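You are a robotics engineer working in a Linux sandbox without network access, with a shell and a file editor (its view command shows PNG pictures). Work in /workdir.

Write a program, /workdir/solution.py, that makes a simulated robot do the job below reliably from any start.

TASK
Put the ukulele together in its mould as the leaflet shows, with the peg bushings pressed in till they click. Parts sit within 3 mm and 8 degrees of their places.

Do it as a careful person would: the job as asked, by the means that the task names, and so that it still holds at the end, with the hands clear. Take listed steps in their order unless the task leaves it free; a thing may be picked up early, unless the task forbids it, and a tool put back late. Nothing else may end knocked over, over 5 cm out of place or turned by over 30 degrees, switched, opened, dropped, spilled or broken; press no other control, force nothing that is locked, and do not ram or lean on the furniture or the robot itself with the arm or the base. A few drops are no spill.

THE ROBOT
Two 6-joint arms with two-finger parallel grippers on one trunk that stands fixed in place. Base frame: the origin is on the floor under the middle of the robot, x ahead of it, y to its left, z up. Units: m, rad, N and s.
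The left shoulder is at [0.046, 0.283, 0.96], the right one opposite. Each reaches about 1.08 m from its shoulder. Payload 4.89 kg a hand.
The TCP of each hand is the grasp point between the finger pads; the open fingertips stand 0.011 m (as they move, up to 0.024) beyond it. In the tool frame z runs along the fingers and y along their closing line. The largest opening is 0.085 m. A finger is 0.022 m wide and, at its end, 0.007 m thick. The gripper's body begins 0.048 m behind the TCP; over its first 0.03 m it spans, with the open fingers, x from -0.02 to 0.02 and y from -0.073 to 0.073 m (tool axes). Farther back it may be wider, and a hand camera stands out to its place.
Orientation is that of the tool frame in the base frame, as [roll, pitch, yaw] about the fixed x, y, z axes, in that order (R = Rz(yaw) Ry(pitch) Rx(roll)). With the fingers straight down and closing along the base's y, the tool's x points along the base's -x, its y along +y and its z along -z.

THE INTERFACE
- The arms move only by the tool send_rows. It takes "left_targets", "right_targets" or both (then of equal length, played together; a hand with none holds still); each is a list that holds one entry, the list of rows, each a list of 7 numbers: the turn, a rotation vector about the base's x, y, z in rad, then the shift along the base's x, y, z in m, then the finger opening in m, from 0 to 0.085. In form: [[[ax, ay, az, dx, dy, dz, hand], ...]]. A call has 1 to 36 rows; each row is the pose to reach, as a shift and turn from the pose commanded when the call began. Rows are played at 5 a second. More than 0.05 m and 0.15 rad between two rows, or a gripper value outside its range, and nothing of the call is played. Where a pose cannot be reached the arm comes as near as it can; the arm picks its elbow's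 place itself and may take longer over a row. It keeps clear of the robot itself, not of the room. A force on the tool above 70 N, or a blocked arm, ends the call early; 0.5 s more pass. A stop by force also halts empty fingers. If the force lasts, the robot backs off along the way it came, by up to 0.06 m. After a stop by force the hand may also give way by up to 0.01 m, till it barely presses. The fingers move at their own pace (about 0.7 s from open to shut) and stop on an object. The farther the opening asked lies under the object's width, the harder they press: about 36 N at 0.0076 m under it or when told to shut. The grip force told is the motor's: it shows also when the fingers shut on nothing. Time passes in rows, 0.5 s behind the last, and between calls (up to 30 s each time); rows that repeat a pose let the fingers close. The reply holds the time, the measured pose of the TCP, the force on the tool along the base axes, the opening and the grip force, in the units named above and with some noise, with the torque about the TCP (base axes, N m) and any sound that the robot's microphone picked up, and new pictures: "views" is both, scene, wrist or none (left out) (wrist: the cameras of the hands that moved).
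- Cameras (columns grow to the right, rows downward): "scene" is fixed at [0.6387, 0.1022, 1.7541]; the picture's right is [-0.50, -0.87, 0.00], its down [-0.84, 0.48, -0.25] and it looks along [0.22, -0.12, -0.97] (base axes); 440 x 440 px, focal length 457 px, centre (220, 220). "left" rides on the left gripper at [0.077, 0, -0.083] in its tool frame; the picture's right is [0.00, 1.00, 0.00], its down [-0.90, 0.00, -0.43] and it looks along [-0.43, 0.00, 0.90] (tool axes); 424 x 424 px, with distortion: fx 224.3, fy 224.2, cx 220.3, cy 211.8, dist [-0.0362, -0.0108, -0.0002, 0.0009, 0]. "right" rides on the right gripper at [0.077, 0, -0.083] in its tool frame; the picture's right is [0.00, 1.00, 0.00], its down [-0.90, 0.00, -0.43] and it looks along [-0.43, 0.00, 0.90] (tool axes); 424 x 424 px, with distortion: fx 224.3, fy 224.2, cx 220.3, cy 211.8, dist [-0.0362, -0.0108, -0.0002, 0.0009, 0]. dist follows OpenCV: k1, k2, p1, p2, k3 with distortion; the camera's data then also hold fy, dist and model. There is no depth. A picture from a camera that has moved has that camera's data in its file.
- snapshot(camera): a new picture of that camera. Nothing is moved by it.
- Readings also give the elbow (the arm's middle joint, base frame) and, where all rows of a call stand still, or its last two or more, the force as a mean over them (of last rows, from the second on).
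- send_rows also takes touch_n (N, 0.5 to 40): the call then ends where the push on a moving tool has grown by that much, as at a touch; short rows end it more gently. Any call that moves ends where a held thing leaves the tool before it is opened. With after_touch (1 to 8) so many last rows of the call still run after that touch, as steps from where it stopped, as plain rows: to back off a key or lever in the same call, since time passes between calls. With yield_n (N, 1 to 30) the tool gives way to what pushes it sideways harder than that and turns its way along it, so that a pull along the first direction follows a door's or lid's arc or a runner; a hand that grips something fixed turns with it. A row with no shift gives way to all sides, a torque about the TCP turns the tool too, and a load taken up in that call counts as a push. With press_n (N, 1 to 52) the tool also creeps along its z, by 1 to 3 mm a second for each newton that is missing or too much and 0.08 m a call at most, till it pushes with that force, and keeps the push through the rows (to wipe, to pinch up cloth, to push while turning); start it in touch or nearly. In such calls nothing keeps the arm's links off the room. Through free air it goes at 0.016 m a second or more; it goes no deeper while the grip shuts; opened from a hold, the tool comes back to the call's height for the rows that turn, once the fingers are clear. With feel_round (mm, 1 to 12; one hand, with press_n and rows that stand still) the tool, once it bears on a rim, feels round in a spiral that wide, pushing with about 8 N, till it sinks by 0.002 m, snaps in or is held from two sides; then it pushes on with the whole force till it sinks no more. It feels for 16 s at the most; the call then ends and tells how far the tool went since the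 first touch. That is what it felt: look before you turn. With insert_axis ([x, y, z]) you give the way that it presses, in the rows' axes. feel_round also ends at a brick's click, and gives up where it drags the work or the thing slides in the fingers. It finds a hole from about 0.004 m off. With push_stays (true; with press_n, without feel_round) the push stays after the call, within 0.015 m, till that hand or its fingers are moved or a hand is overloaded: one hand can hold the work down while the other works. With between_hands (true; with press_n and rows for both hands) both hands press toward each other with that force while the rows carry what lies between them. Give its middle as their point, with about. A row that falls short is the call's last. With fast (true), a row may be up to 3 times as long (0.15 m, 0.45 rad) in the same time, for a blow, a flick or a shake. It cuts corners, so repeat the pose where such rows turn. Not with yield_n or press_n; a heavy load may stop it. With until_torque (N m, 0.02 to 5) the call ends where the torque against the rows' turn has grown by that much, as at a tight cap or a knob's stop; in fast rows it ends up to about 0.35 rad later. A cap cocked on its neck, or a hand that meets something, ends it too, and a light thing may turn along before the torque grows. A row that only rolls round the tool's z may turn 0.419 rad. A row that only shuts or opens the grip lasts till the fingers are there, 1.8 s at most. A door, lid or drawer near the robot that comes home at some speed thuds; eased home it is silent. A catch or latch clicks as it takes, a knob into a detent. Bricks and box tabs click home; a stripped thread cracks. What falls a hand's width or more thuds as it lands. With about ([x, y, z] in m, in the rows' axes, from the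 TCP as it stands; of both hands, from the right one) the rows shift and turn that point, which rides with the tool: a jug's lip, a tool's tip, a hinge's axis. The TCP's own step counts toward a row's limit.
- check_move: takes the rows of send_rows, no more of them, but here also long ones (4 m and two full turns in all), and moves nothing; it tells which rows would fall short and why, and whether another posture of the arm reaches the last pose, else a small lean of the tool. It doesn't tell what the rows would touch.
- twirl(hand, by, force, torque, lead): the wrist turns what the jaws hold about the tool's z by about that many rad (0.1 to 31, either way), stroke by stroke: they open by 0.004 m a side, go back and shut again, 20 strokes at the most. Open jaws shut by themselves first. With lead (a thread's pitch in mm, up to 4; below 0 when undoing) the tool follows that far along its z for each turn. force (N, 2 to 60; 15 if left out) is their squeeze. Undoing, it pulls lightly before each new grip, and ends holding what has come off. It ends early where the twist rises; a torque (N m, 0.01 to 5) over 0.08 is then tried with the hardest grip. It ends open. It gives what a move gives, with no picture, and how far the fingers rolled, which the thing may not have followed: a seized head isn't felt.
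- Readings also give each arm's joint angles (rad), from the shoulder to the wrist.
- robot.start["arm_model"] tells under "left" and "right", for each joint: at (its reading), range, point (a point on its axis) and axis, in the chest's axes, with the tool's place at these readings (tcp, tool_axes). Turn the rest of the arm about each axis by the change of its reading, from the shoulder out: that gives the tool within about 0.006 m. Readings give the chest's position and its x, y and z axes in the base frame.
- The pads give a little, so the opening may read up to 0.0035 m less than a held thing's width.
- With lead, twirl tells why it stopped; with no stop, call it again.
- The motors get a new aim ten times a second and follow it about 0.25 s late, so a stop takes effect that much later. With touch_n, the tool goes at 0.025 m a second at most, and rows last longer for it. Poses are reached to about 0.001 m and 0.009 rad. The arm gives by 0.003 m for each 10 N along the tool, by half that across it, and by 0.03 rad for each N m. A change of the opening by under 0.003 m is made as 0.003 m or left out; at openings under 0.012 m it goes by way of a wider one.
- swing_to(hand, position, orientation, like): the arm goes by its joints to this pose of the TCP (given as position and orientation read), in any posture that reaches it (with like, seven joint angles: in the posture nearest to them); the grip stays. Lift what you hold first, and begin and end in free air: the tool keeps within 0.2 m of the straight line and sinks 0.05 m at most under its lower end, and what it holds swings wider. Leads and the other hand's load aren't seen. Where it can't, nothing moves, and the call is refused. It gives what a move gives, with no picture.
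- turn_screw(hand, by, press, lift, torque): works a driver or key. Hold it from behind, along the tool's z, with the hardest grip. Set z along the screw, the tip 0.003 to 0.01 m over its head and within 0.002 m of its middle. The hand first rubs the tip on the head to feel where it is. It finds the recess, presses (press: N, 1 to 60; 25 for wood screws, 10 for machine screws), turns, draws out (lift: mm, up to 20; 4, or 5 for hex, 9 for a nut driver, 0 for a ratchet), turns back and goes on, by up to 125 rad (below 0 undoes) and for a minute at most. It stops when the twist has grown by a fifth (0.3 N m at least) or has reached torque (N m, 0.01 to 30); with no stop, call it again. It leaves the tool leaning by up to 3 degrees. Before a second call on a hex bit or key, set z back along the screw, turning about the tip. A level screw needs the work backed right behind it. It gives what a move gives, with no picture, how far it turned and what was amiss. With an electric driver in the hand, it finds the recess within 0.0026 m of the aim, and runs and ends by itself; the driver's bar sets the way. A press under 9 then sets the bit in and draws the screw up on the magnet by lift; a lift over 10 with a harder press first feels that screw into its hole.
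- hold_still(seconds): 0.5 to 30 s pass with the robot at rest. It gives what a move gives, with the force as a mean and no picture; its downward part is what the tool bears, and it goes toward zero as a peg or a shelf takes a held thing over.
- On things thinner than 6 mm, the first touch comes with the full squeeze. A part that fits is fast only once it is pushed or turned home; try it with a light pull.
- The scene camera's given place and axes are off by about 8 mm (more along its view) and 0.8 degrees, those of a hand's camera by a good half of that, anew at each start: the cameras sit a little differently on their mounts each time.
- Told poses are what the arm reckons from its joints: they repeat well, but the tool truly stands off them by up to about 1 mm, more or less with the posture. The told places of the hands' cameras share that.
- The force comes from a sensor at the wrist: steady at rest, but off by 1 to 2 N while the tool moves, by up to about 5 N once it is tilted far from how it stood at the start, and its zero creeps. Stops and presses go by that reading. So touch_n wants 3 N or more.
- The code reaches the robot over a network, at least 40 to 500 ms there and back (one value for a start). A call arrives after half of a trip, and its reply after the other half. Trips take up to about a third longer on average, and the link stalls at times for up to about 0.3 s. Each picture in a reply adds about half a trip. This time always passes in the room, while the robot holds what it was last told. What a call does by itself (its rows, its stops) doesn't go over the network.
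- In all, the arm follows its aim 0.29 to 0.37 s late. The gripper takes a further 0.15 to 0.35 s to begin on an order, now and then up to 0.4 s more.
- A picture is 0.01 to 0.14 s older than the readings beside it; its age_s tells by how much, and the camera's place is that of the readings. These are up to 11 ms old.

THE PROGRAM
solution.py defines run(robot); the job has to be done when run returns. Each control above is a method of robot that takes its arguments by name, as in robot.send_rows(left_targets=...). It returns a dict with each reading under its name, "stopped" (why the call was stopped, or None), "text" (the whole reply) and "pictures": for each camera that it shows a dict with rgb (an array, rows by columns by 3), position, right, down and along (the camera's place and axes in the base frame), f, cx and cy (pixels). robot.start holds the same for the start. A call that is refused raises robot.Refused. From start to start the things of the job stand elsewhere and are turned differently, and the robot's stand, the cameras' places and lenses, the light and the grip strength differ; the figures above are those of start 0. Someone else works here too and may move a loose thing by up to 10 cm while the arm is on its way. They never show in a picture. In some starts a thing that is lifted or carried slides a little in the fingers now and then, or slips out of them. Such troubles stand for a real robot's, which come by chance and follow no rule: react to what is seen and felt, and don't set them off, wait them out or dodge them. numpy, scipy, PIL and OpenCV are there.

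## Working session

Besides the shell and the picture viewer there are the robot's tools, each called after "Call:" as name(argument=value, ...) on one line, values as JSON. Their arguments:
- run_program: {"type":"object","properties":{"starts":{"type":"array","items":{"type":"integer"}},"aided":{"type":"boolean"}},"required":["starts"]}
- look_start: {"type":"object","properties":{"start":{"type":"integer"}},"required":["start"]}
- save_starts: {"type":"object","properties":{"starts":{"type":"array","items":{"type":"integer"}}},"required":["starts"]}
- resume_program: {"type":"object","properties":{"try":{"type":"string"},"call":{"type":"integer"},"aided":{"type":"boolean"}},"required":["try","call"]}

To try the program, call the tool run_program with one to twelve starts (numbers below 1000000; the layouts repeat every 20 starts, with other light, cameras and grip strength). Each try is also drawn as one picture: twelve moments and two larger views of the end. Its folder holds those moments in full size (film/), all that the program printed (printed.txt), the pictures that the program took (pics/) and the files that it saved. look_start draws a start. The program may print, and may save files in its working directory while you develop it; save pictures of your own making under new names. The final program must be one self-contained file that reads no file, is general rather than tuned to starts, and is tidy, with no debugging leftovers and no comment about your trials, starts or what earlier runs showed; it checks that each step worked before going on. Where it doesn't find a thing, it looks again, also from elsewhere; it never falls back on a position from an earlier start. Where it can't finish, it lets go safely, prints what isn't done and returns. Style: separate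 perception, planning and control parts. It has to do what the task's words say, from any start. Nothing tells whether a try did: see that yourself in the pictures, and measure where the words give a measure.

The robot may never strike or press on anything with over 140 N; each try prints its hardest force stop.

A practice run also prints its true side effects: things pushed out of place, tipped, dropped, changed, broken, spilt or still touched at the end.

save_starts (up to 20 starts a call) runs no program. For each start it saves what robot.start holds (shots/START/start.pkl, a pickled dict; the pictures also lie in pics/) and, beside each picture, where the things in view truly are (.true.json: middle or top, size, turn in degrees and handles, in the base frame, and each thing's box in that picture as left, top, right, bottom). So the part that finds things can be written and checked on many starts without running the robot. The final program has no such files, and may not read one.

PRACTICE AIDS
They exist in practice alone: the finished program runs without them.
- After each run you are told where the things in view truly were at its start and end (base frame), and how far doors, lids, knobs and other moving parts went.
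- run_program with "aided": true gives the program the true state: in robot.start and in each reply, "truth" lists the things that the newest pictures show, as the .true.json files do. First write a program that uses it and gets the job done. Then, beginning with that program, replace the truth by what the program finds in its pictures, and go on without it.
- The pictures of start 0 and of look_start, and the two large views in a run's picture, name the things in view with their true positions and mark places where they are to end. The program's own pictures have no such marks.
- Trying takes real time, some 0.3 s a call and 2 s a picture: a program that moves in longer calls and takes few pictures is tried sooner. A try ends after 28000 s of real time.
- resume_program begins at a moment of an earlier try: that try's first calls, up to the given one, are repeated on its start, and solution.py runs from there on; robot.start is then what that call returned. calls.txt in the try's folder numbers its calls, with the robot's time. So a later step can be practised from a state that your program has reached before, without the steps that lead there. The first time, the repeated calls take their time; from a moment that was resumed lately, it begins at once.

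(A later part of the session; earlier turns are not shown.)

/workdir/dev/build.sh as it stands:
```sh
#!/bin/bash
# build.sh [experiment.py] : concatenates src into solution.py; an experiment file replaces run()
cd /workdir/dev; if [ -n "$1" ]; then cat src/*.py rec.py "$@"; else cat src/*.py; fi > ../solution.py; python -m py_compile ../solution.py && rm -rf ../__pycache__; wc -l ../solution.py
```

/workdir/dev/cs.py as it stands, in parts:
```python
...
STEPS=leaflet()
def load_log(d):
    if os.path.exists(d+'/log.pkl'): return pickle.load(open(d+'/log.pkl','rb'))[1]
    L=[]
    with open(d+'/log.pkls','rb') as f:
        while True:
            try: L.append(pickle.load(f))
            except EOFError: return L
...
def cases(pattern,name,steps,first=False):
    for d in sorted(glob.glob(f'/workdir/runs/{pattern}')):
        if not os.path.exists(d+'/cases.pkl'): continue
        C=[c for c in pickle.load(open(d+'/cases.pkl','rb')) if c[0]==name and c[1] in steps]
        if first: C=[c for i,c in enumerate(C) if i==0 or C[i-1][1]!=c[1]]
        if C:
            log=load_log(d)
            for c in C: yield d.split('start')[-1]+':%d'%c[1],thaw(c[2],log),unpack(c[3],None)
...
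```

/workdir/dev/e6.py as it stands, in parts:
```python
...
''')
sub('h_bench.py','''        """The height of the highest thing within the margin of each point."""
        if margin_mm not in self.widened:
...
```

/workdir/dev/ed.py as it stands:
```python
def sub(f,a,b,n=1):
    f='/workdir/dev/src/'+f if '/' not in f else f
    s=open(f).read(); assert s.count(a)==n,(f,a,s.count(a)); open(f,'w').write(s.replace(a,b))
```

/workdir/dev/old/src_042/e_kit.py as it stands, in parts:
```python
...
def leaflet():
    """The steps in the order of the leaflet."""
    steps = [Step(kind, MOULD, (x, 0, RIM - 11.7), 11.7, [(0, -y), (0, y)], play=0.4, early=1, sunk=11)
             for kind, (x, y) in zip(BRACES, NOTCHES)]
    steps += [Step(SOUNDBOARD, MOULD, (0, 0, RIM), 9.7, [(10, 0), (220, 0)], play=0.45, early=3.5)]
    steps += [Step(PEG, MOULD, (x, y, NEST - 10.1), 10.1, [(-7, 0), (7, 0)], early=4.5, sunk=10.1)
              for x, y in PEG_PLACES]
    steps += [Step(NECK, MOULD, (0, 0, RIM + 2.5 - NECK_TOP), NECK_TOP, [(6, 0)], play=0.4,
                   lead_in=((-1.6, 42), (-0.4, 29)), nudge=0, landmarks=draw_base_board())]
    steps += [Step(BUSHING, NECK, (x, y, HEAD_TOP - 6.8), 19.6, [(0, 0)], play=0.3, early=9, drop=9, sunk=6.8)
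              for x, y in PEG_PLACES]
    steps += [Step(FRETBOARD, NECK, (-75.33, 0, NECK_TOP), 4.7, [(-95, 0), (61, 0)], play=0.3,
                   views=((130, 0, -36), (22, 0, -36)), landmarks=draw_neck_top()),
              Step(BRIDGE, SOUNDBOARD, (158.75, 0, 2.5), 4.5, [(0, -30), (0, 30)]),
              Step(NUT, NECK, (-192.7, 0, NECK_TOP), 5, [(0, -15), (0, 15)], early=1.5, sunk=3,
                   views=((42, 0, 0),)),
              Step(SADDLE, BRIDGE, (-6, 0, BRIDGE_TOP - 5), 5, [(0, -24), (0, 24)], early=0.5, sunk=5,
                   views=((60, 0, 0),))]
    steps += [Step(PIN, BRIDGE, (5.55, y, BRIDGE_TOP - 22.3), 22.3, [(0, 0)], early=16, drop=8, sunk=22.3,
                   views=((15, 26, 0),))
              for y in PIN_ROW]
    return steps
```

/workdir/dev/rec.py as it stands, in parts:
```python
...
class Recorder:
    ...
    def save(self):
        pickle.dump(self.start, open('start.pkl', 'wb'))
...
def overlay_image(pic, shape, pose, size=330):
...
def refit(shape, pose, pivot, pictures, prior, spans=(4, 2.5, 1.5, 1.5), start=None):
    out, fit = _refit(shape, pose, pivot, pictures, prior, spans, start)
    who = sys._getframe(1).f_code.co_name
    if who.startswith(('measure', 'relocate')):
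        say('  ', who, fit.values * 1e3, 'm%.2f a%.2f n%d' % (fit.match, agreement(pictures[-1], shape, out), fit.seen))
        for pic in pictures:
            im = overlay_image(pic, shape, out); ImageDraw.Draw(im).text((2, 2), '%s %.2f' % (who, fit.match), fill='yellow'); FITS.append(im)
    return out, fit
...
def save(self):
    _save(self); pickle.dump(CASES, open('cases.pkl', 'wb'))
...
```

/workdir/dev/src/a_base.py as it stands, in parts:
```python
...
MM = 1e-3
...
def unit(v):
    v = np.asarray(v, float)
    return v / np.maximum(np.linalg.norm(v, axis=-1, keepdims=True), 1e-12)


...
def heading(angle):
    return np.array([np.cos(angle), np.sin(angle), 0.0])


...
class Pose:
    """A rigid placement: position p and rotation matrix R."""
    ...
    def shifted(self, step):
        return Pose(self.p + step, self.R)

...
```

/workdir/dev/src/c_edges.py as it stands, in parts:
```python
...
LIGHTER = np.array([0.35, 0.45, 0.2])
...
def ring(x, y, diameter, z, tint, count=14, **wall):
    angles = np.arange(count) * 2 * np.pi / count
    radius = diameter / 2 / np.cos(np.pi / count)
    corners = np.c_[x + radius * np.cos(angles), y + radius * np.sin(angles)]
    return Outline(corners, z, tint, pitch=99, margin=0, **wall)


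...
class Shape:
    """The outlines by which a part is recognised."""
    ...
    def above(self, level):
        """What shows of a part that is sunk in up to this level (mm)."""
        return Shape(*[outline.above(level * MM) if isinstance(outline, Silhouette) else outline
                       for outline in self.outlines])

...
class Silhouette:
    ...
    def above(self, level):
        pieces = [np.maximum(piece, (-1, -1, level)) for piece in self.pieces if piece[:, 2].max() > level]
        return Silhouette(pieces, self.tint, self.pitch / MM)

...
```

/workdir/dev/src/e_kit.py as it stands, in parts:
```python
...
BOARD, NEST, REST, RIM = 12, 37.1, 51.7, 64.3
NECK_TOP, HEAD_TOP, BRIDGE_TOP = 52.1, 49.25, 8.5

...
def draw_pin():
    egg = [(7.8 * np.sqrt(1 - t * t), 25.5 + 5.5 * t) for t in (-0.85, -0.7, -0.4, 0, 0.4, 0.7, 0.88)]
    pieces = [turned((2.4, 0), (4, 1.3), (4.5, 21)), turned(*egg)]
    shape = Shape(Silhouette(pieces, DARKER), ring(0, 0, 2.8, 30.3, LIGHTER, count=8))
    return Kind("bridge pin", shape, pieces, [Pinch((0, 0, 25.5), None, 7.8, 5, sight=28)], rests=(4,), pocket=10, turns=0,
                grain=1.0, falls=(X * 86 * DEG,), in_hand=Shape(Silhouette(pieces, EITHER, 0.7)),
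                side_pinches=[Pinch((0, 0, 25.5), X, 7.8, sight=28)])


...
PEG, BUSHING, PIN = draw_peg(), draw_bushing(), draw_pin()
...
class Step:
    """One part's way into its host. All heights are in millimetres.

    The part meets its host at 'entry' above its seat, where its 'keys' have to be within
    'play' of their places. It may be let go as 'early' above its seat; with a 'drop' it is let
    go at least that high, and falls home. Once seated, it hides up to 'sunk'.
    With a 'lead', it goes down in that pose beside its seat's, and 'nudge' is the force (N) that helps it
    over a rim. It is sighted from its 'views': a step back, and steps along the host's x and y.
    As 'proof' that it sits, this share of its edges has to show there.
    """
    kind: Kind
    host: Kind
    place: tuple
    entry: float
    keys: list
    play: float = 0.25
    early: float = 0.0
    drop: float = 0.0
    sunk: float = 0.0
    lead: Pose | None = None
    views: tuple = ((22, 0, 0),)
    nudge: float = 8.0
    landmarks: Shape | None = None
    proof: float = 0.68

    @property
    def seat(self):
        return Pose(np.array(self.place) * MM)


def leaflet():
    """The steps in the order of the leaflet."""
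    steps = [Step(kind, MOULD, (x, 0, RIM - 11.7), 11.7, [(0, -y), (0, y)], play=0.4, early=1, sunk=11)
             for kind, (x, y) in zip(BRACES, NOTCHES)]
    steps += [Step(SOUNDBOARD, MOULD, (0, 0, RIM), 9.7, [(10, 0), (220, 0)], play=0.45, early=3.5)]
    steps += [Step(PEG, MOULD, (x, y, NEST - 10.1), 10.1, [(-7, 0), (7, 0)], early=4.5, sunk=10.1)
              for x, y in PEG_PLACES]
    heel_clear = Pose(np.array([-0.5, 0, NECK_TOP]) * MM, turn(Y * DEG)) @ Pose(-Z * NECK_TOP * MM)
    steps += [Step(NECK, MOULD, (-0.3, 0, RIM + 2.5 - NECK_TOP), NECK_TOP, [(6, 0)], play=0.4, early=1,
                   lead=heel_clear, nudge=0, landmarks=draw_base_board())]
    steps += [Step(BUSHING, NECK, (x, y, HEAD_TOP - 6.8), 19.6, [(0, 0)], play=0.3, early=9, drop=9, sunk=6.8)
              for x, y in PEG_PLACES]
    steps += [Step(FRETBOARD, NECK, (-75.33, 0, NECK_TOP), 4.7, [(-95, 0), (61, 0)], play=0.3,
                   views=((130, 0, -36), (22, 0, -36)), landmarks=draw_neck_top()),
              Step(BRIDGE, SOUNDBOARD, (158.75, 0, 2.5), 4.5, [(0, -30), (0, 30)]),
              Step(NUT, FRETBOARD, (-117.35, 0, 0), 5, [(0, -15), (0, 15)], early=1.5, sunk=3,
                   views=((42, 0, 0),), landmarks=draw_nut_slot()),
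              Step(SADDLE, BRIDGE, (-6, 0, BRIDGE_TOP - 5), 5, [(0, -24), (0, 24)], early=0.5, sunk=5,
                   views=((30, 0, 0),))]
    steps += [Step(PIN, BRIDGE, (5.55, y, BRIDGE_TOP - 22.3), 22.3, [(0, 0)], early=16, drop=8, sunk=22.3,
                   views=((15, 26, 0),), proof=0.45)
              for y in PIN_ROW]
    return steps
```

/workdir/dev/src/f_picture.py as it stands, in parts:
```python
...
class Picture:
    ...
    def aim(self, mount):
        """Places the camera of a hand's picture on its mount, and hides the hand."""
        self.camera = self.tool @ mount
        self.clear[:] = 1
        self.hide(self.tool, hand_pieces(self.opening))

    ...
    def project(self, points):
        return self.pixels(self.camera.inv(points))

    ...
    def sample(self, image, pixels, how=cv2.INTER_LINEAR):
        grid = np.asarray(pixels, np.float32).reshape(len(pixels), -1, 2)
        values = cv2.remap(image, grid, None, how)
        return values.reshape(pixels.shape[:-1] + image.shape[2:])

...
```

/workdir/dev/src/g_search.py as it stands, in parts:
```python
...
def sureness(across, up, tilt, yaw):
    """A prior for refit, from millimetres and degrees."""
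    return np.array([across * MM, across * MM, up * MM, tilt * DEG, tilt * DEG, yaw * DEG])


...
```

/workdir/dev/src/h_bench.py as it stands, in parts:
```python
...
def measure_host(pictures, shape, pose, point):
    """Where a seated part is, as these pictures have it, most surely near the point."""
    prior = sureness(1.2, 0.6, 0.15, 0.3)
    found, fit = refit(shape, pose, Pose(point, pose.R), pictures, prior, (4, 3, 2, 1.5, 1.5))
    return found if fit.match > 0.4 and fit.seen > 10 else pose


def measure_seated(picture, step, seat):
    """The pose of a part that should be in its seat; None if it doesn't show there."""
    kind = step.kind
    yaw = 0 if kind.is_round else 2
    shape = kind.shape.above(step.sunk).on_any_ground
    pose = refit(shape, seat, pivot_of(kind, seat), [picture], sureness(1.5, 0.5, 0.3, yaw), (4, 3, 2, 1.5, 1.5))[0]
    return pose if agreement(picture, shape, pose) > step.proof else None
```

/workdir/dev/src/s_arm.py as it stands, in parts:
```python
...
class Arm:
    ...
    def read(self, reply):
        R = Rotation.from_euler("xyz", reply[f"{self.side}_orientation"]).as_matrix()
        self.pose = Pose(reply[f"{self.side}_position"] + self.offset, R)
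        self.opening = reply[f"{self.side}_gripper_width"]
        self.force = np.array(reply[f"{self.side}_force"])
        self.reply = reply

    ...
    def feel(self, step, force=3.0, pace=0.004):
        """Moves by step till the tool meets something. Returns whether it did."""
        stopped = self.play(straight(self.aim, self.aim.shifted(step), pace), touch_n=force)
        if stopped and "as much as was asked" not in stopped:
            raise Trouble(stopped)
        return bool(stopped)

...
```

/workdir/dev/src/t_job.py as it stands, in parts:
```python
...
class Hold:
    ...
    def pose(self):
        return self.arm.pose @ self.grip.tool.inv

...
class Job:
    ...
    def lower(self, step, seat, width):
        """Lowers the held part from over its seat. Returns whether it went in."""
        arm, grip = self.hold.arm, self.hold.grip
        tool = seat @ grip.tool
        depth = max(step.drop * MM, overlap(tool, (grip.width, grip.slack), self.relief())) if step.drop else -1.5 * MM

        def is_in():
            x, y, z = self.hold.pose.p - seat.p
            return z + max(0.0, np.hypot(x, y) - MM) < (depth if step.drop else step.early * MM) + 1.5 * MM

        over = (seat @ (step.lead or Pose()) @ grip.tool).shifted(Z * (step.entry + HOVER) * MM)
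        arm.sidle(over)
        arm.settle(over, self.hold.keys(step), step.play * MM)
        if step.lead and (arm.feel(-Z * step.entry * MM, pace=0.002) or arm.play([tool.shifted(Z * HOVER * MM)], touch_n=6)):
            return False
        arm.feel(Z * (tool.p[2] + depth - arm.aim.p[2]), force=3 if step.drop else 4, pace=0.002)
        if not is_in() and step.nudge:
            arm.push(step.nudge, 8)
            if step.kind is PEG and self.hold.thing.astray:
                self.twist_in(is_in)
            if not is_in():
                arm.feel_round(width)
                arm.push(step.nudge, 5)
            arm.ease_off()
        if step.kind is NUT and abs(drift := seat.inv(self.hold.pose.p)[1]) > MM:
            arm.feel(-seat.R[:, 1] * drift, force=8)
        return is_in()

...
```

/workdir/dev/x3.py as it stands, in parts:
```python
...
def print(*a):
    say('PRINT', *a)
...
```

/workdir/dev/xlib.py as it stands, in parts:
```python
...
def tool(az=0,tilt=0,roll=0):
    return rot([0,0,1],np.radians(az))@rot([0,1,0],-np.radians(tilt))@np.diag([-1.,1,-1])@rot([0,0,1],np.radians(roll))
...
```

View /workdir/v/a.png

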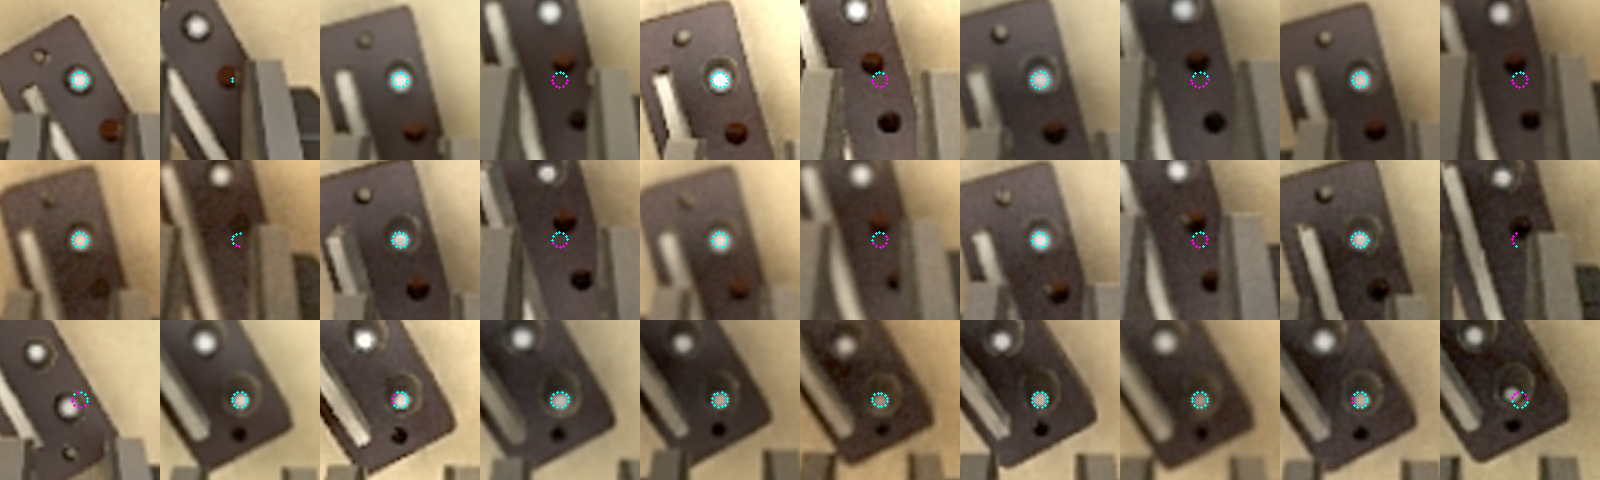

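```bash
cd /workdir/dev; cat > e3.py <<'EOF'
exec(open('/workdir/dev/cs.py').read())
def sc(picture,seat):
    shifts = np.array(list(product(np.arange(-2, 2.1, 0.5), np.arange(-2, 2.1, 0.5), (0,)))) * MM
    marks = np.array([0 * Z] + [3 * heading(angle) for angle in np.arange(8) * np.pi / 4]) + 30.3 * Z
    light = picture.sample(picture.log, picture.project(seat(marks * MM) + shifts[:, None])).mean(2)
    contrast = light[:, 0] - light[:, 1:].max(1)
    k=np.argmax(contrast)
    return '%.2f/%.1f'%(contrast[k],1e3*np.linalg.norm(shifts[k]))
for k in (16,17,18,19):
  for name,(p,step,seat),r in cases('04[02]*','measure_seated',[k],first=True):
    host=seat@step.seat.inv; s=p.camera.p-seat((0,0,.03))
    print(name,'view %.0f'%np.degrees(np.arccos(unit(s)[2])),'pos',sc(p,seat),'empty',[sc(p,host@STEPS[j].seat) for j in range(k+1,20)])
EOF
time python e3.py
```

```text
131:16 view 2 pos 1.20/0.0 empty ['-0.22/2.1', '0.06/2.8', '0.00/2.1']
161:16 view 11 pos 1.14/0.5 empty ['0.02/2.2', '-0.03/2.5', '0.18/0.7']
164:16 view 12 pos 1.22/0.5 empty ['-0.01/2.2', '-0.01/1.6', '0.01/1.8']
166:16 view 14 pos 1.09/0.5 empty ['0.02/1.8', '0.03/1.0', '0.01/1.1']
168:16 view 13 pos 1.19/0.5 empty ['-0.00/1.8', '-0.02/2.0', '0.12/1.5']
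171:16 view 13 pos 1.17/0.0 empty ['-0.04/1.6', '-0.09/2.5', '-0.03/2.8']
172:16 view 17 pos 1.23/0.5 empty ['0.02/0.7', '0.02/2.5', '0.08/1.6']
173:16 view 12 pos 1.11/0.0 empty ['-0.01/2.1', '0.01/1.6', '0.08/1.6']
178:16 view 13 pos 1.26/0.0 empty ['0.03/1.6', '0.01/2.2', '0.10/0.7']
179:16 view 16 pos 1.31/0.5 empty ['-0.09/2.1', '0.09/2.5', '0.01/1.8']
131:17 view 3 pos 1.18/0.0 empty ['-0.16/2.8', '0.01/2.2']
161:17 view 15 pos 1.25/0.5 empty ['-0.01/2.5', '0.00/1.1']
164:17 view 16 pos 1.29/0.5 empty ['0.01/2.1', '0.02/2.1']
166:17 view 17 pos 1.15/0.5 empty ['-0.01/1.4', '0.01/1.5']
168:17 view 17 pos 1.19/0.0 empty ['-0.01/1.8', '0.02/1.6']
171:17 view 18 pos 1.08/0.0 empty ['0.06/2.8', '0.01/0.7']
172:17 view 20 pos -0.41/2.8 empty ['0.00/2.5', '-0.03/1.8']
173:17 view 16 pos 1.10/0.5 empty ['-0.10/2.0', '-0.05/2.8']
178:17 view 17 pos 1.12/0.0 empty ['0.03/1.6', '0.01/1.0']
179:17 view 18 pos 1.29/0.0 empty ['0.07/2.2', '0.09/1.4']
131:18 view 2 pos 1.18/0.5 empty ['-0.11/2.8']
161:18 view 16 pos 1.18/0.5 empty ['-0.07/2.1']
164:18 view 16 pos 1.23/0.5 empty ['-0.01/0.7']
166:18 view 18 pos 1.16/0.5 empty ['0.01/2.1']
168:18 view 18 pos 1.21/0.0 empty ['-0.05/2.5']
171:18 view 18 pos 1.20/0.5 empty ['-0.02/1.4']
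172:18 view 20 pos 1.28/0.5 empty ['-0.13/2.1']
173:18 view 17 pos 1.08/0.0 empty ['-0.16/2.8']
178:18 view 17 pos 1.23/0.7 empty ['-0.08/2.1']
179:18 view 19 pos 1.18/0.0 empty ['0.00/2.1']
131:19 view 3 pos -0.44/2.1 empty []
161:19 view 18 pos 1.16/0.0 empty []
164:19 view 19 pos 1.12/0.5 empty []
166:19 view 22 pos 0.97/1.0 empty []
168:19 view 22 pos 1.17/0.5 empty []
171:19 view 21 pos 0.80/0.7 empty []
172:19 view 24 pos 1.12/0.5 empty []
173:19 view 19 pos 0.87/0.5 empty []
178:19 view 21 pos 1.01/0.0 empty []
179:19 view 25 pos 0.68/2.1 empty []
real	0m5.577s
user	0m3.636s
sys	0m2.122s
```

```bash
cd /workdir/dev; cat > e4.py <<'EOF'
exec(open('/workdir/dev/cs.py').read())
shape=Shape(ring(0,0,3.2,30.3,LIGHTER,count=12)); ims=[]
for pat,k in (('042*172',17),('040*131',19),('042*179',19)):
  for name,(p,step,seat),r in cases(pat,'measure_seated',[k]):
    im=overlay_image(p,shape,seat,300); ImageDraw.Draw(im).text((2,2),name,fill='yellow'); ims.append(im); print(name,seat.p*1e3,r and r.p*1e3,[t['centre'] for t in p.truth if 'pin' in t['name'] and t['centre'][0]>.9])
M=Image.new('RGB',(1500,300*((len(ims)+4)//5)))
for i,im in enumerate(ims): M.paste(im,(300*(i%5),300*(i//5)))
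M.save('/workdir/v/a.png')
EOF
python e4.py; grep -A22 "STEP 17" ../runs/042_start172/trace.txt | cut -c1-170;  grep -A22 "STEP 19" ../runs/042_start179/trace.txt | cut -c1-170
```

```text
172:17 [ 969.1  -169.63  792.1 ] [ 968.94 -168.3   792.12] [[0.969, -0.167, 0.808], [0.983, -0.167, 0.808]]
131:19 [ 940.97 -170.89  792.55] [ 940.3  -170.    792.55] [[0.983, -0.167, 0.808], [0.969, -0.167, 0.808], [0.955, -0.167, 0.808], [0.941, -0.168, 0.808]]
179:19 [ 936.89 -166.77  791.98] [ 938.04 -166.76  791.95] [[0.969, -0.167, 0.808], [0.94, -0.167, 0.808], [0.954, -0.167, 0.808], [0.982, -0.167, 0.808]]
STEP 17 bridge pin call 457 t 1092.2 cpu 165 MB 371
  plan right bridge pin [777.3  60.8 758.9] yaw0.3 up[-0. -0.  1.] | A [0 0] w7 lean10 az0 | A [0 0] w7 lean10 az0 call 457
   relocate [-0.12 -0.05  0.04 -0.01 -0.05  0.  ] m1.00 a1.00 n31
   feel 4 asked -14.4 went [ -0.5   0.4 -14.9] False F [-0.8  0.1  0.9] w 0.0165
   settle 4 [ 0.06  0.02 -0.09]
   fingers 0.0 8.0 F [-0.4  0.1 -0.6]
   measure_held [  1.03  -0.09   0.04 -25.74   2.75  -0.01] m1.00 a1.00 n28
   sight moved [0.1  0.   0.63] [ 1.61 -0.28  0.08] ('truth', [-0.7, -1.3, 0.2], 2, 2)
   measure_host [-1.99  1.07  0.03  0.57 -0.2   8.66] m0.96 a0.94 n99
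   settle 4 [-0.3  -0.1  -0.07]
   feel 3 asked -15.9 went [  0.3  -0.1 -12.8] True F [-0.8  0.1 -0.1] w 0.0075
   push (8.0, 8) went [-0.2  0.  -9.2] F [-2.9 -0.5  7.9] 
   push (1, 9) went [-0.2 -0.1  0.5] F [-0.5  0.   0.9] 
   lower True [-0.39 -0.3   3.23]
   fingers 13.5 13.2 F [-1.9 -0.8  0.6]
   measure_host [ 1.16  1.41 -0.44  0.01  0.11  0.75] m0.47 a0.49 n85
   measure_seated [-1.34 -0.16  0.02  0.09 -0.29  0.  ] m0.48 a0.60 n29
STEP 18 bridge pin call 480 t 1149.7 cpu 182 MB 371
  plan right bridge pin [777.5  -6.6 758.8] yaw-0.2 up[-0.  0.  1.] | A [0 0] w7 lean10 az-15 | A [0 0] w7 lean10 az-30 call 480
   relocate [-0.12 -0.44  0.04 -0.01 -0.06  0.  ] m1.00 a1.00 n31
   feel 4 asked -14.3 went [  0.2  -0.2 -13.9] False F [-1.1 -0.3  0.5] w 0.0165
   settle 0 [-0.15 -0.04  0.6 ]
   fingers 0.0 7.5 F [-1.   0.7  0.8]
STEP 19 bridge pin call 615 t 1638.0 cpu 285 MB 423
  plan right bridge pin [776.5  26.2 758.8] yaw0.1 up[-0. -0.  1.] | A [0 0] w7 lean6 az-15 | A [0 0] w7 lean6 az-30 call 615
   relocate [ 0.27  0.06  0.03 -0.01 -0.05  0.  ] m0.91 a0.96 n32
   feel 4 asked -14.8 went [  0.3   0.2 -15.1] False F [-0.5  0.1  0.3] w 0.0165
   settle 0 [ 0.63  0.07 -0.18]
   fingers 0.0 7.9 F [-0.5 -0.3  0.5]
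   measure_held [ 0.53  0.06  0.05 57.81  9.66 -0.  ] m1.00 a1.00 n24
   sight moved [0.37 0.79 0.39] [-3.    1.2   0.04] ('truth', [0.8, -0.9, 0.7], 4, 3)
   measure_host [-0.7   1.58 -0.    0.56  0.    7.66] m0.92 a0.92 n60
   settle 2 [ 0.03 -0.28  0.23]
   feel 3 asked -16.1 went [  0.2  -0.5 -16.3] True F [-0.9 -0.5  0.1] w 0.0077
   lower True [ 0.4  -0.78  8.73]
   fingers 13.7 13.6 F [-0.7  0.4 -0.4]
   measure_host [-0.93 -0.82 -0.09  0.48 -0.01  9.71] m0.68 a0.60 n81
   measure_seated [ 0.    1.15 -0.04 -0.07  0.06  0.  ] m0.45 a0.63 n29
```

View /workdir/v/a.png

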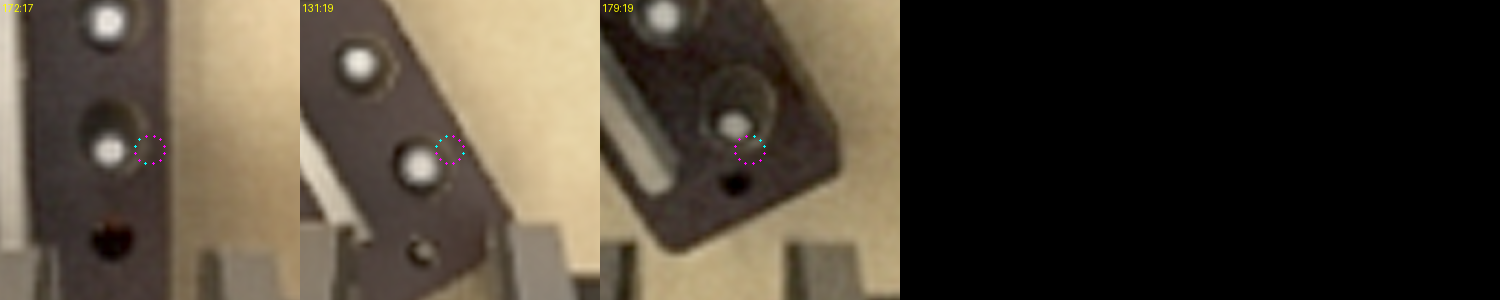

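```bash
cd /workdir/dev; grep -n "def refit" -A14 src/g_search.py; grep -n "def sureness" -A6 src/g_search.py; for s in 172 179 161; do awk '/STEP 13/,/STEP 14/' ../runs/042_start$s/trace.txt | grep -E "measure_(host|seated)|lower" | cut -c1-120;  awk '/STEP 15/,0' ../runs/042_start$s/trace.txt | grep -E "measure_host|STEP" | cut -c1-120; done
```

```text
3:def refit(shape, pose, pivot, pictures, prior, spans=(4, 2.5, 1.5, 1.5), start=None):
4-    """Moves the pose about the pivot's axes till the shape lies on its edges in the pictures."""
5-    local = pivot.inv @ pose
6-    views = [(picture, shape, lambda twist, eye=picture.camera.inv: eye @ pivot.nudged(twist) @ local)
7-             for picture in pictures]
8-    fit = fit_edges(views, prior, spans, start)
9-    return pivot.nudged(fit.values) @ local, fit
10-
11-
12-def sureness(across, up, tilt, yaw):
13-    """A prior for refit, from millimetres and degrees."""
14-    return np.array([across * MM, across * MM, up * MM, tilt * DEG, tilt * DEG, yaw * DEG])
15-
16-
17-class Chart:
12:def sureness(across, up, tilt, yaw):
13-    """A prior for refit, from millimetres and degrees."""
14-    return np.array([across * MM, across * MM, up * MM, tilt * DEG, tilt * DEG, yaw * DEG])
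15-
16-
17-class Chart:
18-    """The edges of some pictures, laid onto level planes over a rectangle of the bench."""
   measure_host [ 1.63 -0.9   0.28 -0.22  1.27 -7.07] m0.99 a0.97 n155
   lower True [-0.22  0.08  0.18]
   measure_host [ 1.77 -0.35  0.31 -0.6   1.51 -7.21] m0.98 a0.98 n153
   measure_seated [-0.05  0.42  0.03  0.05 -0.19  1.09] m0.95 a0.97 n165
STEP 15 saddle call 419 t 968.6 cpu 94 MB 360
   measure_host [-0.15  0.2  -0.42  0.26  0.18 -0.76] m0.95 a0.98 n162
   measure_host [-0.12 -0.14 -0.12  0.02 -0.02  0.13] m0.93 a0.98 n74
STEP 16 bridge pin call 438 t 1056.8 cpu 164 MB 360
   measure_host [ 0.11  0.06 -0.19  0.05 -0.07  1.14] m0.96 a0.98 n46
   measure_host [-1.95  0.97 -0.23  0.61 -0.09  6.37] m0.85 a0.89 n62
STEP 17 bridge pin call 457 t 1092.2 cpu 165 MB 371
   measure_host [-1.99  1.07  0.03  0.57 -0.2   8.66] m0.96 a0.94 n99
   measure_host [ 1.16  1.41 -0.44  0.01  0.11  0.75] m0.47 a0.49 n85
STEP 18 bridge pin call 480 t 1149.7 cpu 182 MB 371
   measure_host [-2.45  1.29 -0.15  0.88 -0.12 10.71] m0.97 a0.96 n70
   measure_host [-2.11  1.6  -0.19  0.45 -0.09 13.32] m0.94 a0.96 n71
STEP 19 bridge pin call 494 t 1177.0 cpu 184 MB 371
   measure_host [-1.83  1.85 -0.09  1.32  0.06 13.04] m0.95 a0.96 n84
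   measure_host [-1.45  2.07 -0.12  0.81 -0.22 17.41] m0.90 a0.94 n81
   measure_host [-0.18 -0.23 -0.3   0.42  1.82 -0.93] m0.98 a0.98 n155
   lower True [ 1.11 -0.91  0.13]
   measure_host [-0.04 -0.7  -0.26  0.21  0.88 -5.14] m0.97 a0.98 n151
   measure_seated [-0.15  0.16  0.07 -0.85 -0.17 -0.66] m0.95 a0.96 n165
STEP 15 saddle call 507 t 1374.2 cpu 279 MB 377
   measure_host [-0.22  0.2  -0.44 -0.05  0.04  0.  ] m0.94 a0.95 n160
   measure_host [-0.95  0.39 -0.11 -0.17  0.02  2.57] m0.94 a0.93 n77
STEP 16 bridge pin call 533 t 1443.8 cpu 280 MB 391
   measure_host [-1.12  0.48 -0.11  0.01 -0.18  1.35] m0.95 a0.98 n44
   measure_host [-1.01  1.81 -0.32  0.37  0.07  7.8 ] m0.89 a0.87 n54
STEP 17 bridge pin call 554 t 1484.7 cpu 282 MB 396
   measure_host [-0.85  1.75 -0.1   0.04 -0.11  3.41] m0.92 a0.97 n53
   measure_host [-1.38  1.97 -0.13  0.21 -0.06  4.14] m0.93 a0.94 n57
   measure_host [-1.34  1.88 -0.21  0.13  0.14  6.36] m0.93 a0.94 n70
STEP 18 bridge pin call 586 t 1564.6 cpu 283 MB 409
   measure_host [-1.39  1.88 -0.31  0.67 -0.08  8.68] m0.99 a0.98 n73
   measure_host [-1.    1.41 -0.01  0.55 -0.13  7.04] m0.97 a0.99 n59
   measure_host [-0.87  1.62 -0.2   0.15  0.15  7.09] m0.96 a0.96 n81
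STEP 19 bridge pin call 615 t 1638.0 cpu 285 MB 423
   measure_host [-0.7   1.58 -0.    0.56  0.    7.66] m0.92 a0.92 n60
   measure_host [-0.93 -0.82 -0.09  0.48 -0.01  9.71] m0.68 a0.60 n81
   measure_host [ 0.89  0.4   0.46  2.53 -1.15 -0.67] m0.97 a0.96 n141
   lower True [-0.05  0.21 -0.14]
   measure_host [ 1.2  -0.05  0.38  2.3  -0.63 -1.53] m0.96 a0.95 n147
   measure_seated [ 0.04 -0.46 -0.17 -0.79 -0.3  -2.47] m0.93 a0.94 n165
STEP 15 saddle call 601 t 1409.0 cpu 302 MB 421
   measure_host [-0.19  0.46 -0.21  0.14  0.07  0.67] m0.95 a0.96 n161
   measure_host [ 0.59  0.34 -0.05  0.12  0.01 -4.72] m0.95 a0.95 n165
   measure_host [ 0.68 -0.08 -0.25 -0.05  0.06 -2.79] m0.92 a0.94 n76
STEP 16 bridge pin call 628 t 1476.9 cpu 304 MB 432
   measure_host [ 0.38 -0.33 -0.05  0.04  0.01 -0.52] m0.94 a0.96 n47
   measure_host [ 0.41 -0.03 -0.07  0.17 -0.04 -0.65] m0.94 a0.96 n62
STEP 17 bridge pin call 642 t 1504.7 cpu 305 MB 446
   measure_host [ 0.49 -0.11  0.14 -0.04 -0.04 -1.5 ] m0.94 a0.92 n78
   measure_host [ 0.69 -0.34 -0.2   0.25  0.05 -5.35] m0.90 a0.92 n80
STEP 18 bridge pin call 658 t 1536.2 cpu 307 MB 450
   measure_host [ 0.18 -0.41 -0.02 -0.31  0.05 -3.21] m0.97 a0.98 n60
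   measure_host [-0.5  -1.   -0.1  -0.13  0.06 -3.52] m0.95 a0.98 n81
STEP 19 bridge pin call 670 t 1561.0 cpu 308 MB 463
   measure_host [-0.33 -0.88  0.21 -0.09  0.04 -2.18] m0.97 a0.98 n74
   measure_host [-0.78 -1.12 -0.24 -0.19  0.05 -3.31] m0.92 a0.94 n86
```

```bash
cd /workdir/dev; cat > e4.py <<'EOF'
exec(open('/workdir/dev/cs.py').read())
for s in (172,179):
  log=load_log('/workdir/runs/042_start%d'%s); last=None
  for i,(m,kw,r) in enumerate(log):
    if m=='snapshot':
      T={t['name']:(t['centre'],t['yaw']) for t in r.get('truth',[]) if t['name'] in('bridge','soundboard') or 'body' in t['name'] or 'mould' in t['name']}
      if 'bridge' in T and T['bridge'][0][0]>.9 and T['bridge'][0][2]<.812:
        if T!=last: print(s,i,T)
        last=T
EOF
python e4.py; awk '/STEP 16/,/STEP 17/' ../runs/042_start172/trace.txt | cut -c1-150;  awk '/STEP 15/,/STEP 17/' ../runs/042_start179/trace.txt | cut -c1-150
```

```text
172 397 {'soundboard': ([0.96, -0.126, 0.808], -90.0), 'bridge': ([0.961, -0.164, 0.811], -90.0)}
172 437 {'soundboard': ([0.961, -0.126, 0.808], -90.0), 'bridge': ([0.96, -0.164, 0.811], -90.0)}
172 456 {'soundboard': ([0.961, -0.125, 0.808], -89.0), 'bridge': ([0.962, -0.163, 0.811], -89.0)}
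172 479 {'soundboard': ([0.961, -0.124, 0.808], -89.0), 'bridge': ([0.962, -0.162, 0.811], -89.0)}
172 510 {'soundboard': ([0.961, -0.124, 0.808], -89.0), 'bridge': ([0.962, -0.162, 0.811], -88.0)}
179 488 {'soundboard': ([0.959, -0.125, 0.808], -90.0), 'bridge': ([0.959, -0.163, 0.811], -90.0)}
179 506 {'soundboard': ([0.959, -0.125, 0.808], -90.0), 'bridge': ([0.959, -0.162, 0.811], -90.0)}
179 532 {'soundboard': ([0.96, -0.124, 0.808], -90.0), 'bridge': ([0.96, -0.162, 0.811], -90.0)}
179 553 {'soundboard': ([0.961, -0.124, 0.808], -89.0), 'bridge': ([0.961, -0.162, 0.811], -89.0)}
179 614 {'soundboard': ([0.96, -0.124, 0.808], -89.0), 'bridge': ([0.961, -0.162, 0.811], -89.0)}
179 629 {'soundboard': ([0.961, -0.124, 0.808], -89.0), 'bridge': ([0.961, -0.162, 0.811], -89.0)}
STEP 16 bridge pin call 438 t 1056.8 cpu 164 MB 360
  plan right bridge pin [777.4 -40.8 758.8] yaw0.2 up[0. 0. 1.] | A [0 0] w7 lean14 az-15 | A [0 0] w7 lean14 az-15 call 438
   relocate [-0.55 -0.28  0.06 -0.02 -0.01  0.  ] m0.93 a0.96 n30
   feel 4 asked -6.4 went [ 0.   0.  -7.1] False F [-1.7 -0.7  0.9] w 0.0168
   settle 2 [ 0.22 -0.01 -0.31]
   fingers 0.0 7.5 F [-0.8 -0.1  1.1]
   measure_held [  0.81  -0.11   0.04 -18.22  13.45   0.04] m1.00 a1.00 n15
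   sight moved [ 0.68 -0.06  0.36] [ 0.92 -1.15 -0.02] ('truth', [-0.4, -1.0, -0.2], 2, 2)
   measure_host [ 0.11  0.06 -0.19  0.05 -0.07  1.14] m0.96 a0.98 n46
   settle 3 [0.04 0.27 0.5 ]
   feel 3 asked -15.9 went [ -0.7  -0.2 -12.7] True F [-1.9  0.7  0.5] w 0.0075
   push (8.0, 8) went [ -0.1   0.1 -11.7] F [-5.   1.1  7. ] 
   push (1, 9) went [0.1 0.1 0.1] F [-3.7  2.2  1.3] 
   lower True [-0.79  0.35  1.01]
   fingers 13.5 13.2 F [-1.2 -0.7 -0.1]
   measure_host [-1.95  0.97 -0.23  0.61 -0.09  6.37] m0.85 a0.89 n62
   measure_seated [ 0.33 -0.25  0.01 -0.23 -0.01  0.  ] m0.76 a0.82 n29
STEP 17 bridge pin call 457 t 1092.2 cpu 165 MB 371
STEP 15 saddle call 507 t 1374.2 cpu 279 MB 377
  plan right saddle [ 776.5 -199.4  756. ] yaw-0.1 up[ 0. -0.  1.] | A [0 0] w3 lean26 az-90 | A [0 0] w3 lean26 az-0 call 507
   relocate [ 0.77 -1.17 -0.11  0.    0.   -0.29] m0.98 a1.00 n87
   feel 4 asked -11.3 went [ -0.2   0.  -11.9] False F [ 0.3  0.1 -0.6] w 0.0121
   settle 1 [-0.24  0.11 -0.43]
   fingers 0.0 3.3 F [-2.7 -0.3 -0.2]
   measure_held [ 0.46 -0.16 -0.03  0.1  -0.45  1.5 ] m0.76 a0.96 n45
   sight moved [0.21 1.61 0.14] [0.1  0.11 0.02] ('truth', [1.3, -0.6, 0.3], 2, 0)
   measure_host [-0.22  0.2  -0.44 -0.05  0.04  0.  ] m0.94 a0.95 n160
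   settle 7 [ 0.15  0.33 -0.12  0.15  0.26 -0.08]
   feel 4 asked -9.0 went [-0.1  0.1 -2. ] True F [0.3 0.5 0.3] w 0.0029
   push (8.0, 8) went [ 0.  -0.1 -0.1] F [1.4 1.6 7.4] 
   ! the right tool went since the first touch: [-0.0008, -0.0007, -0.0049]
   round (1,) went [-0.8 -0.7 -5. ] F [0.  0.  7.1] dt 17.0
   push (8.0, 5) went [0.1 0.1 0. ] F [-0.8  0.   7.9] 
   push (1, 9) went [0.  0.  0.1] F [0.9 0.4 1.6] 
   lower True [-0.42  0.71  0.39]
   fingers 12.0 12.1 F [ 0.  -0.3  1.9]
   measure_host [-0.95  0.39 -0.11 -0.17  0.02  2.57] m0.94 a0.93 n77
   measure_seated [-0.23  0.04  0.01  0.02 -0.02  5.87] m1.00 a1.00 n87
STEP 16 bridge pin call 533 t 1443.8 cpu 280 MB 391
  plan right bridge pin [776.7 -41.5 758.9] yaw0.3 up[ 0. -0.  1.] | A [0 0] w7 lean14 az-15 | A [0 0] w7 lean14 az-15 call 533
   relocate [ 0.07  0.07  0.03 -0.05  0.03  0.  ] m0.97 a0.96 n30
   feel 4 asked 0.1 went [0.  0.  0.2] False F [ 0.3  0.6 -0.7] w 0.0167
   settle 3 [0.38 0.16 0.11]
   fingers 0.0 7.9 F [ 0.  -0.9  0. ]
   measure_held [ 0.59  0.15  0.04 60.33 14.47 -0.01] m1.00 a1.00 n21
   sight moved [0.44 0.78 0.38] [-3.41  0.11  0.07] ('truth', [0.9, -0.8, 0.0], 4, 3)
   measure_host [-1.12  0.48 -0.11  0.01 -0.18  1.35] m0.95 a0.98 n44
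   settle 4 [-0.16 -0.24  0.08]
   feel 3 asked -16.8 went [ -0.4  -0.1 -10.1] True F [ 0.6 -0.4 -0.4] w 0.0077
   push (8.0, 8) went [  0.6  -0.2 -13.2] F [-0.4 -4.   6.9] 
   push (1, 9) went [0.1 0.  0.2] F [ 0.4 -3.7  1.6] 
   lower True [ 0.26 -0.81  1.76]
   fingers 13.7 14.1 F [ 0.5 -3.5  1.4]
   measure_host [-1.01  1.81 -0.32  0.37  0.07  7.8 ] m0.89 a0.87 n54
   measure_seated [-0.1  -0.79  0.05  0.08 -0.12  0.  ] m0.66 a0.79 n29
STEP 17 bridge pin call 554 t 1484.7 cpu 282 MB 396
```

```bash
cd /workdir/dev; cat > e5.py <<'EOF'
from ed import sub
sub('h_bench.py','''    prior = sureness(1.2, 0.6, 0.15, 0.3)
    found, fit = refit(shape, pose, Pose(point, pose.R), pictures, prior, (4, 3, 2, 1.5, 1.5))
    return found if fit.match > 0.4 and fit.seen > 10 else pose
''','''    prior, pivot = sureness(1.2, 0.6, 0.15, 0.3), Pose(point, pose.R)
    found, fit = refit(shape, pose, pivot, pictures, prior, (4, 3, 2, 1.5, 1.5))
    for angle in np.arange(6) * np.pi / 3:
        if fit.match < 0.8:
            other = refit(shape, pose, pivot, pictures, prior, (3, 2, 1.5, 1.5), np.r_[heading(angle) * 2 * MM, 0, 0, 0])
            if other[1].match > fit.match + 0.1:
                found, fit = other
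    return found if fit.match > 0.4 and fit.seen > 10 else pose


def measure_dot(picture, seat):
    """The pose of a pin whose head shows its pale dot near this seat; None if there is no dot."""
    steps = np.arange(-2, 2.1, 0.5) * MM
    shifts = np.array(list(product(steps, steps, (0,))))
    marks = np.array([0 * Z] + [3 * heading(angle) for angle in np.arange(8) * np.pi / 4]) + PIN_DOT * Z
    light = picture.sample(picture.log, picture.project(seat(marks * MM) + shifts[:, None])).mean(2)
    contrast = light[:, 0] - light[:, 1:].max(1)
    return seat.shifted(shifts[np.argmax(contrast)] / 2) if contrast.max() > 0.35 else None
''')
sub('h_bench.py','''    kind = step.kind
    yaw = 0 if kind.is_round else 2
    shape = kind.shape.above(step.sunk).on_any_ground''','''    kind = step.kind
    if kind is PIN:
        return measure_dot(picture, seat)
    yaw = 0 if kind.is_round else 2
    shape = kind.shape.above(step.sunk).on_any_ground''')
sub('h_bench.py','> step.proof else','> 0.68 else')
sub('e_kit.py',"    proof: float = 0.68\n","")
sub('e_kit.py',"    As 'proof' that it sits, this share of its edges has to show there.\n","")
sub('e_kit.py',"views=((15, 26, 0),), proof=0.45)","views=((15, 26, 0),))")
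sub('e_kit.py',"ring(0, 0, 2.8, 30.3, LIGHTER","ring(0, 0, 2.8, PIN_DOT, LIGHTER")
sub('e_kit.py',"NECK_TOP, HEAD_TOP, BRIDGE_TOP = 52.1, 49.25, 8.5","NECK_TOP, HEAD_TOP, BRIDGE_TOP, PIN_DOT = 52.1, 49.25, 8.5, 30.3")
sub('t_job.py','''        arm.feel(Z * (tool.p[2] + depth - arm.aim.p[2]), force=3 if step.drop else 4, pace=0.002)
        if not is_in() and step.nudge:''','''        for force in (3, 6) if step.drop else (4,):
            if not is_in():
                arm.feel(Z * (tool.p[2] + depth - arm.aim.p[2]), force=force, pace=0.002)
        if not is_in() and step.nudge:''')
EOF
python e5.py; cat src/s_arm.py
```

```text
# ======================================================================================
# Control
# ======================================================================================

class Trouble(Exception):
    """A step did not go as planned."""


class Arm:
    """One arm with its gripper and camera. If it 'holds' a part, 'held_at' is the pose at which it last had it."""

    def __init__(self, robot, side):
        self.robot, self.side = robot, side
        self.offset = np.zeros(3)
        self.model = Kinematics(robot.start, side)
        self.read(robot.start)
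        self.mount = self.told_mount = self.pose.inv @ told_pose(robot.start["pictures"][side])
        self.aim, self.asked = self.pose, min(self.opening, WIDEST)
        self.holds, self.held_at, self.free_moves = False, self.pose, 0
        self.dice = np.random.default_rng(0)

    def correct(self, offset):
        """Adds the offset to all readings, so that both arms agree on where things are."""
        self.offset = self.offset + offset
        self.pose, self.aim = self.pose.shifted(offset), self.aim.shifted(offset)

    def read(self, reply):
        R = Rotation.from_euler("xyz", reply[f"{self.side}_orientation"]).as_matrix()
        self.pose = Pose(reply[f"{self.side}_position"] + self.offset, R)
        self.opening = reply[f"{self.side}_gripper_width"]
        self.force = np.array(reply[f"{self.side}_force"])
        self.reply = reply

    def play(self, poses, **options):
        """Sends the poses as rows. Returns why the arm stopped early, or None."""
        for first in range(0, len(poses), 36):
            part = poses[first:first + 36]
            rows = [[*map(float, turn_vector(pose.R @ self.aim.R.T)), *map(float, pose.p - self.aim.p),
                     float(self.asked)] for pose in part]
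            try:
                self.read(self.robot.send_rows(**{f"{self.side}_targets": [rows]}, **options))
            except self.robot.Refused as refusal:
                raise Trouble(f"a move was refused: {refusal}") from refusal
            stopped = self.reply["stopped"]
            if not stopped and "out of reach" in self.reply["text"] and self.pose.apart(part[-1])[0] > 3 * MM:
                stopped = "the arm fell short"
            if stopped and "row's line" in stopped:
                way = unit(part[-1].p - self.aim.p)
                self.aim = self.aim.shifted(way * (way @ (self.pose.p - self.aim.p)))
            else:
                self.aim = self.pose if stopped or "press_n" in options else part[-1]
            if stopped or "press_n" in options:
                self.free_moves = 0
            is_parted = "left the tool" in (stopped or "")
            if is_parted or self.opening > 1.2 * MM:
                self.held_at = self.pose
            if self.holds and (is_parted or self.opening < 1.2 * MM):
                self.holds = False
                raise Trouble("the part slipped out of the fingers")
            if is_parted:
                nearest = np.argmin([np.dot(self.pose.apart(pose), (1, 0.3)) for pose in part])
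                return self.play(poses[first + nearest:], **options)
            if stopped:
                return stopped
        return None

    def move(self, poses, rest=1):
        """Moves through free air. Where the arm comes to rest shows what it truly aims at."""
        stopped = self.play(poses + poses[-1:] * rest)
        if stopped:
            raise Trouble(stopped)
        distance, angle = self.aim.apart(self.pose)
        self.free_moves = 1 if distance > 1.3 * MM or angle > 0.7 * DEG else min(self.free_moves + 1, 8)
        self.aim = self.aim.toward(self.pose, 1 / self.free_moves)

    def go(self, target, pace=0.03):
        self.move(straight(self.aim, target, pace))

    def sidle(self, target):
        """Goes to a pose near by: up, across and down."""
        level = max(self.aim.p[2], target.p[2])
        first, last = self.aim.at_height(level), target.at_height(level)
        rise = straight(self.aim, first, 0.008) + [first] if level > self.aim.p[2] + MM else []
        sink = [last] + straight(last, target, 0.012) if level > target.p[2] + 3 * MM else [target]
        self.move(rise + straight(first, last, 0.02) + sink)

    def bulk(self, load=()):
        """Points on the hand, as wide as it is and as it will be, and on what it holds."""
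        openings = {round(self.opening / MM), round(max(self.asked, self.opening * bool(len(load))) / MM)}
        return np.concatenate([*(part for opening in openings for part in hand_cloud(opening)),
                               np.reshape(load, (-1, 3))])

    def fly(self, target, relief):
        """Takes the empty hand to the target, well over everything."""
        self.move(high_route(self.model, relief, self.aim, target, self.bulk()))

    def settle(self, target, keys, play, along=None):
        """Brings the keys, points in the tool frame, within play of their places, seen from above.

        The motors stop anywhere within half a millimetre of their aim, so the arm steps aside
        and back till it stops well. With 'along', only the miss in that direction counts.
        """
        counted = np.diag([1.0, 1, 0]) if along is None else np.outer(along, along)
        for attempt in range(8):
            misses = (self.pose(keys) - target(keys)) @ counted
            allowed = play * (1 + attempt / 8)
            if np.linalg.norm(misses, axis=1).max() < allowed:
                return
            if np.linalg.norm(misses - misses.mean(0), axis=1).max() > 0.55 * allowed:
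                spin = -np.sign(self.model.posture(target)[5]) * self.dice.uniform(0.015, 0.03)
                self.move([Pose(target.p, turn(Z * spin) @ target.R), target], rest=0)
            else:
                aim = Pose(target(keys).mean(0) - self.pose.R @ keys.mean(0), self.aim.R)
                aside = heading(self.dice.uniform(0, 2 * np.pi)) if along is None else along * self.dice.choice((-1, 1))
                self.move([aim.shifted(aside * self.dice.uniform(1.5, 2.5) * MM), aim], rest=0)

    def feel(self, step, force=3.0, pace=0.004):
        """Moves by step till the tool meets something. Returns whether it did."""
        stopped = self.play(straight(self.aim, self.aim.shifted(step), pace), touch_n=force)
        if stopped and "as much as was asked" not in stopped:
            raise Trouble(stopped)
        return bool(stopped)

    def push(self, force, rows, end=None):
        """Presses straight down for so many rows, and meanwhile turns to the end pose. Returns what was heard."""
        end = (end or self.aim).at_height(self.aim.p[2])
        self.play([self.aim.toward(end, (k + 1) / rows) for k in range(rows)], press_n=force, insert_axis=[0, 0, -1])
        self.aim = end.at_height(self.pose.p[2])
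        return self.reply.get("heard") or ""

    def ease_off(self):
        """Takes back a push, which leaves the arm aiming deeper than it stands."""
        self.push(1, 9)

    def feel_round(self, width_mm, force=8.0):
        """Searches for a hole from where the tool bears on its rim."""
        self.play([self.aim] * 2, press_n=force, feel_round=width_mm, insert_axis=[0, 0, -1])

    def fingers(self, opening):
        self.asked, self.holds = float(np.clip(opening, 0, WIDEST)), self.holds and not opening
        self.play([self.aim] * 2)

    def loosen(self):
        """Opens the fingers just enough to let go."""
        self.fingers(max(self.opening + RELEASE_GAP, 0.012))

    def look(self):
        shot = self.robot.snapshot(camera=self.side)["pictures"][self.side]
        self.pose = told_pose(shot).shifted(self.offset) @ self.told_mount.inv
        picture = Picture(shot, None, self.pose, self.opening)
        picture.aim(self.mount)
        return picture
```

```bash
cd /workdir/dev; cat > e5.py <<'EOF'
from ed import sub
sub('t_job.py','''        for force in (3, 6) if step.drop else (4,):
            if not is_in():
                arm.feel(Z * (tool.p[2] + depth - arm.aim.p[2]), force=force, pace=0.002)
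''','''        for force in (3, 6) if step.drop else (4,):
            arm.feel(Z * (tool.p[2] + depth - arm.aim.p[2]), force=force, pace=0.002)
            if is_in():
                break
''')
sub('h_bench.py','''def measure_dot(picture, seat):
    """The pose of a pin whose head shows its pale dot near this seat; None if there is no dot."""''','''def shows_dot(picture, seat):
    """Whether the pale dot on a pin's head shows within two millimetres of where it belongs."""''')
sub('h_bench.py','''    contrast = light[:, 0] - light[:, 1:].max(1)
    return seat.shifted(shifts[np.argmax(contrast)] / 2) if contrast.max() > 0.35 else None
''','''    return np.max(light[:, 0] - light[:, 1:].max(1)) > 0.35
''')
sub('h_bench.py',"return measure_dot(picture, seat)","return seat if shows_dot(picture, seat) else None")
EOF
python e5.py; sed -i '1s/.*/STATE = None; FIRST = 0; LAST = 20; DROPS = 0.0; LIMIT = 2600/' x3.py; ./build.sh x3.py
```

```text
3043 ../solution.py
```

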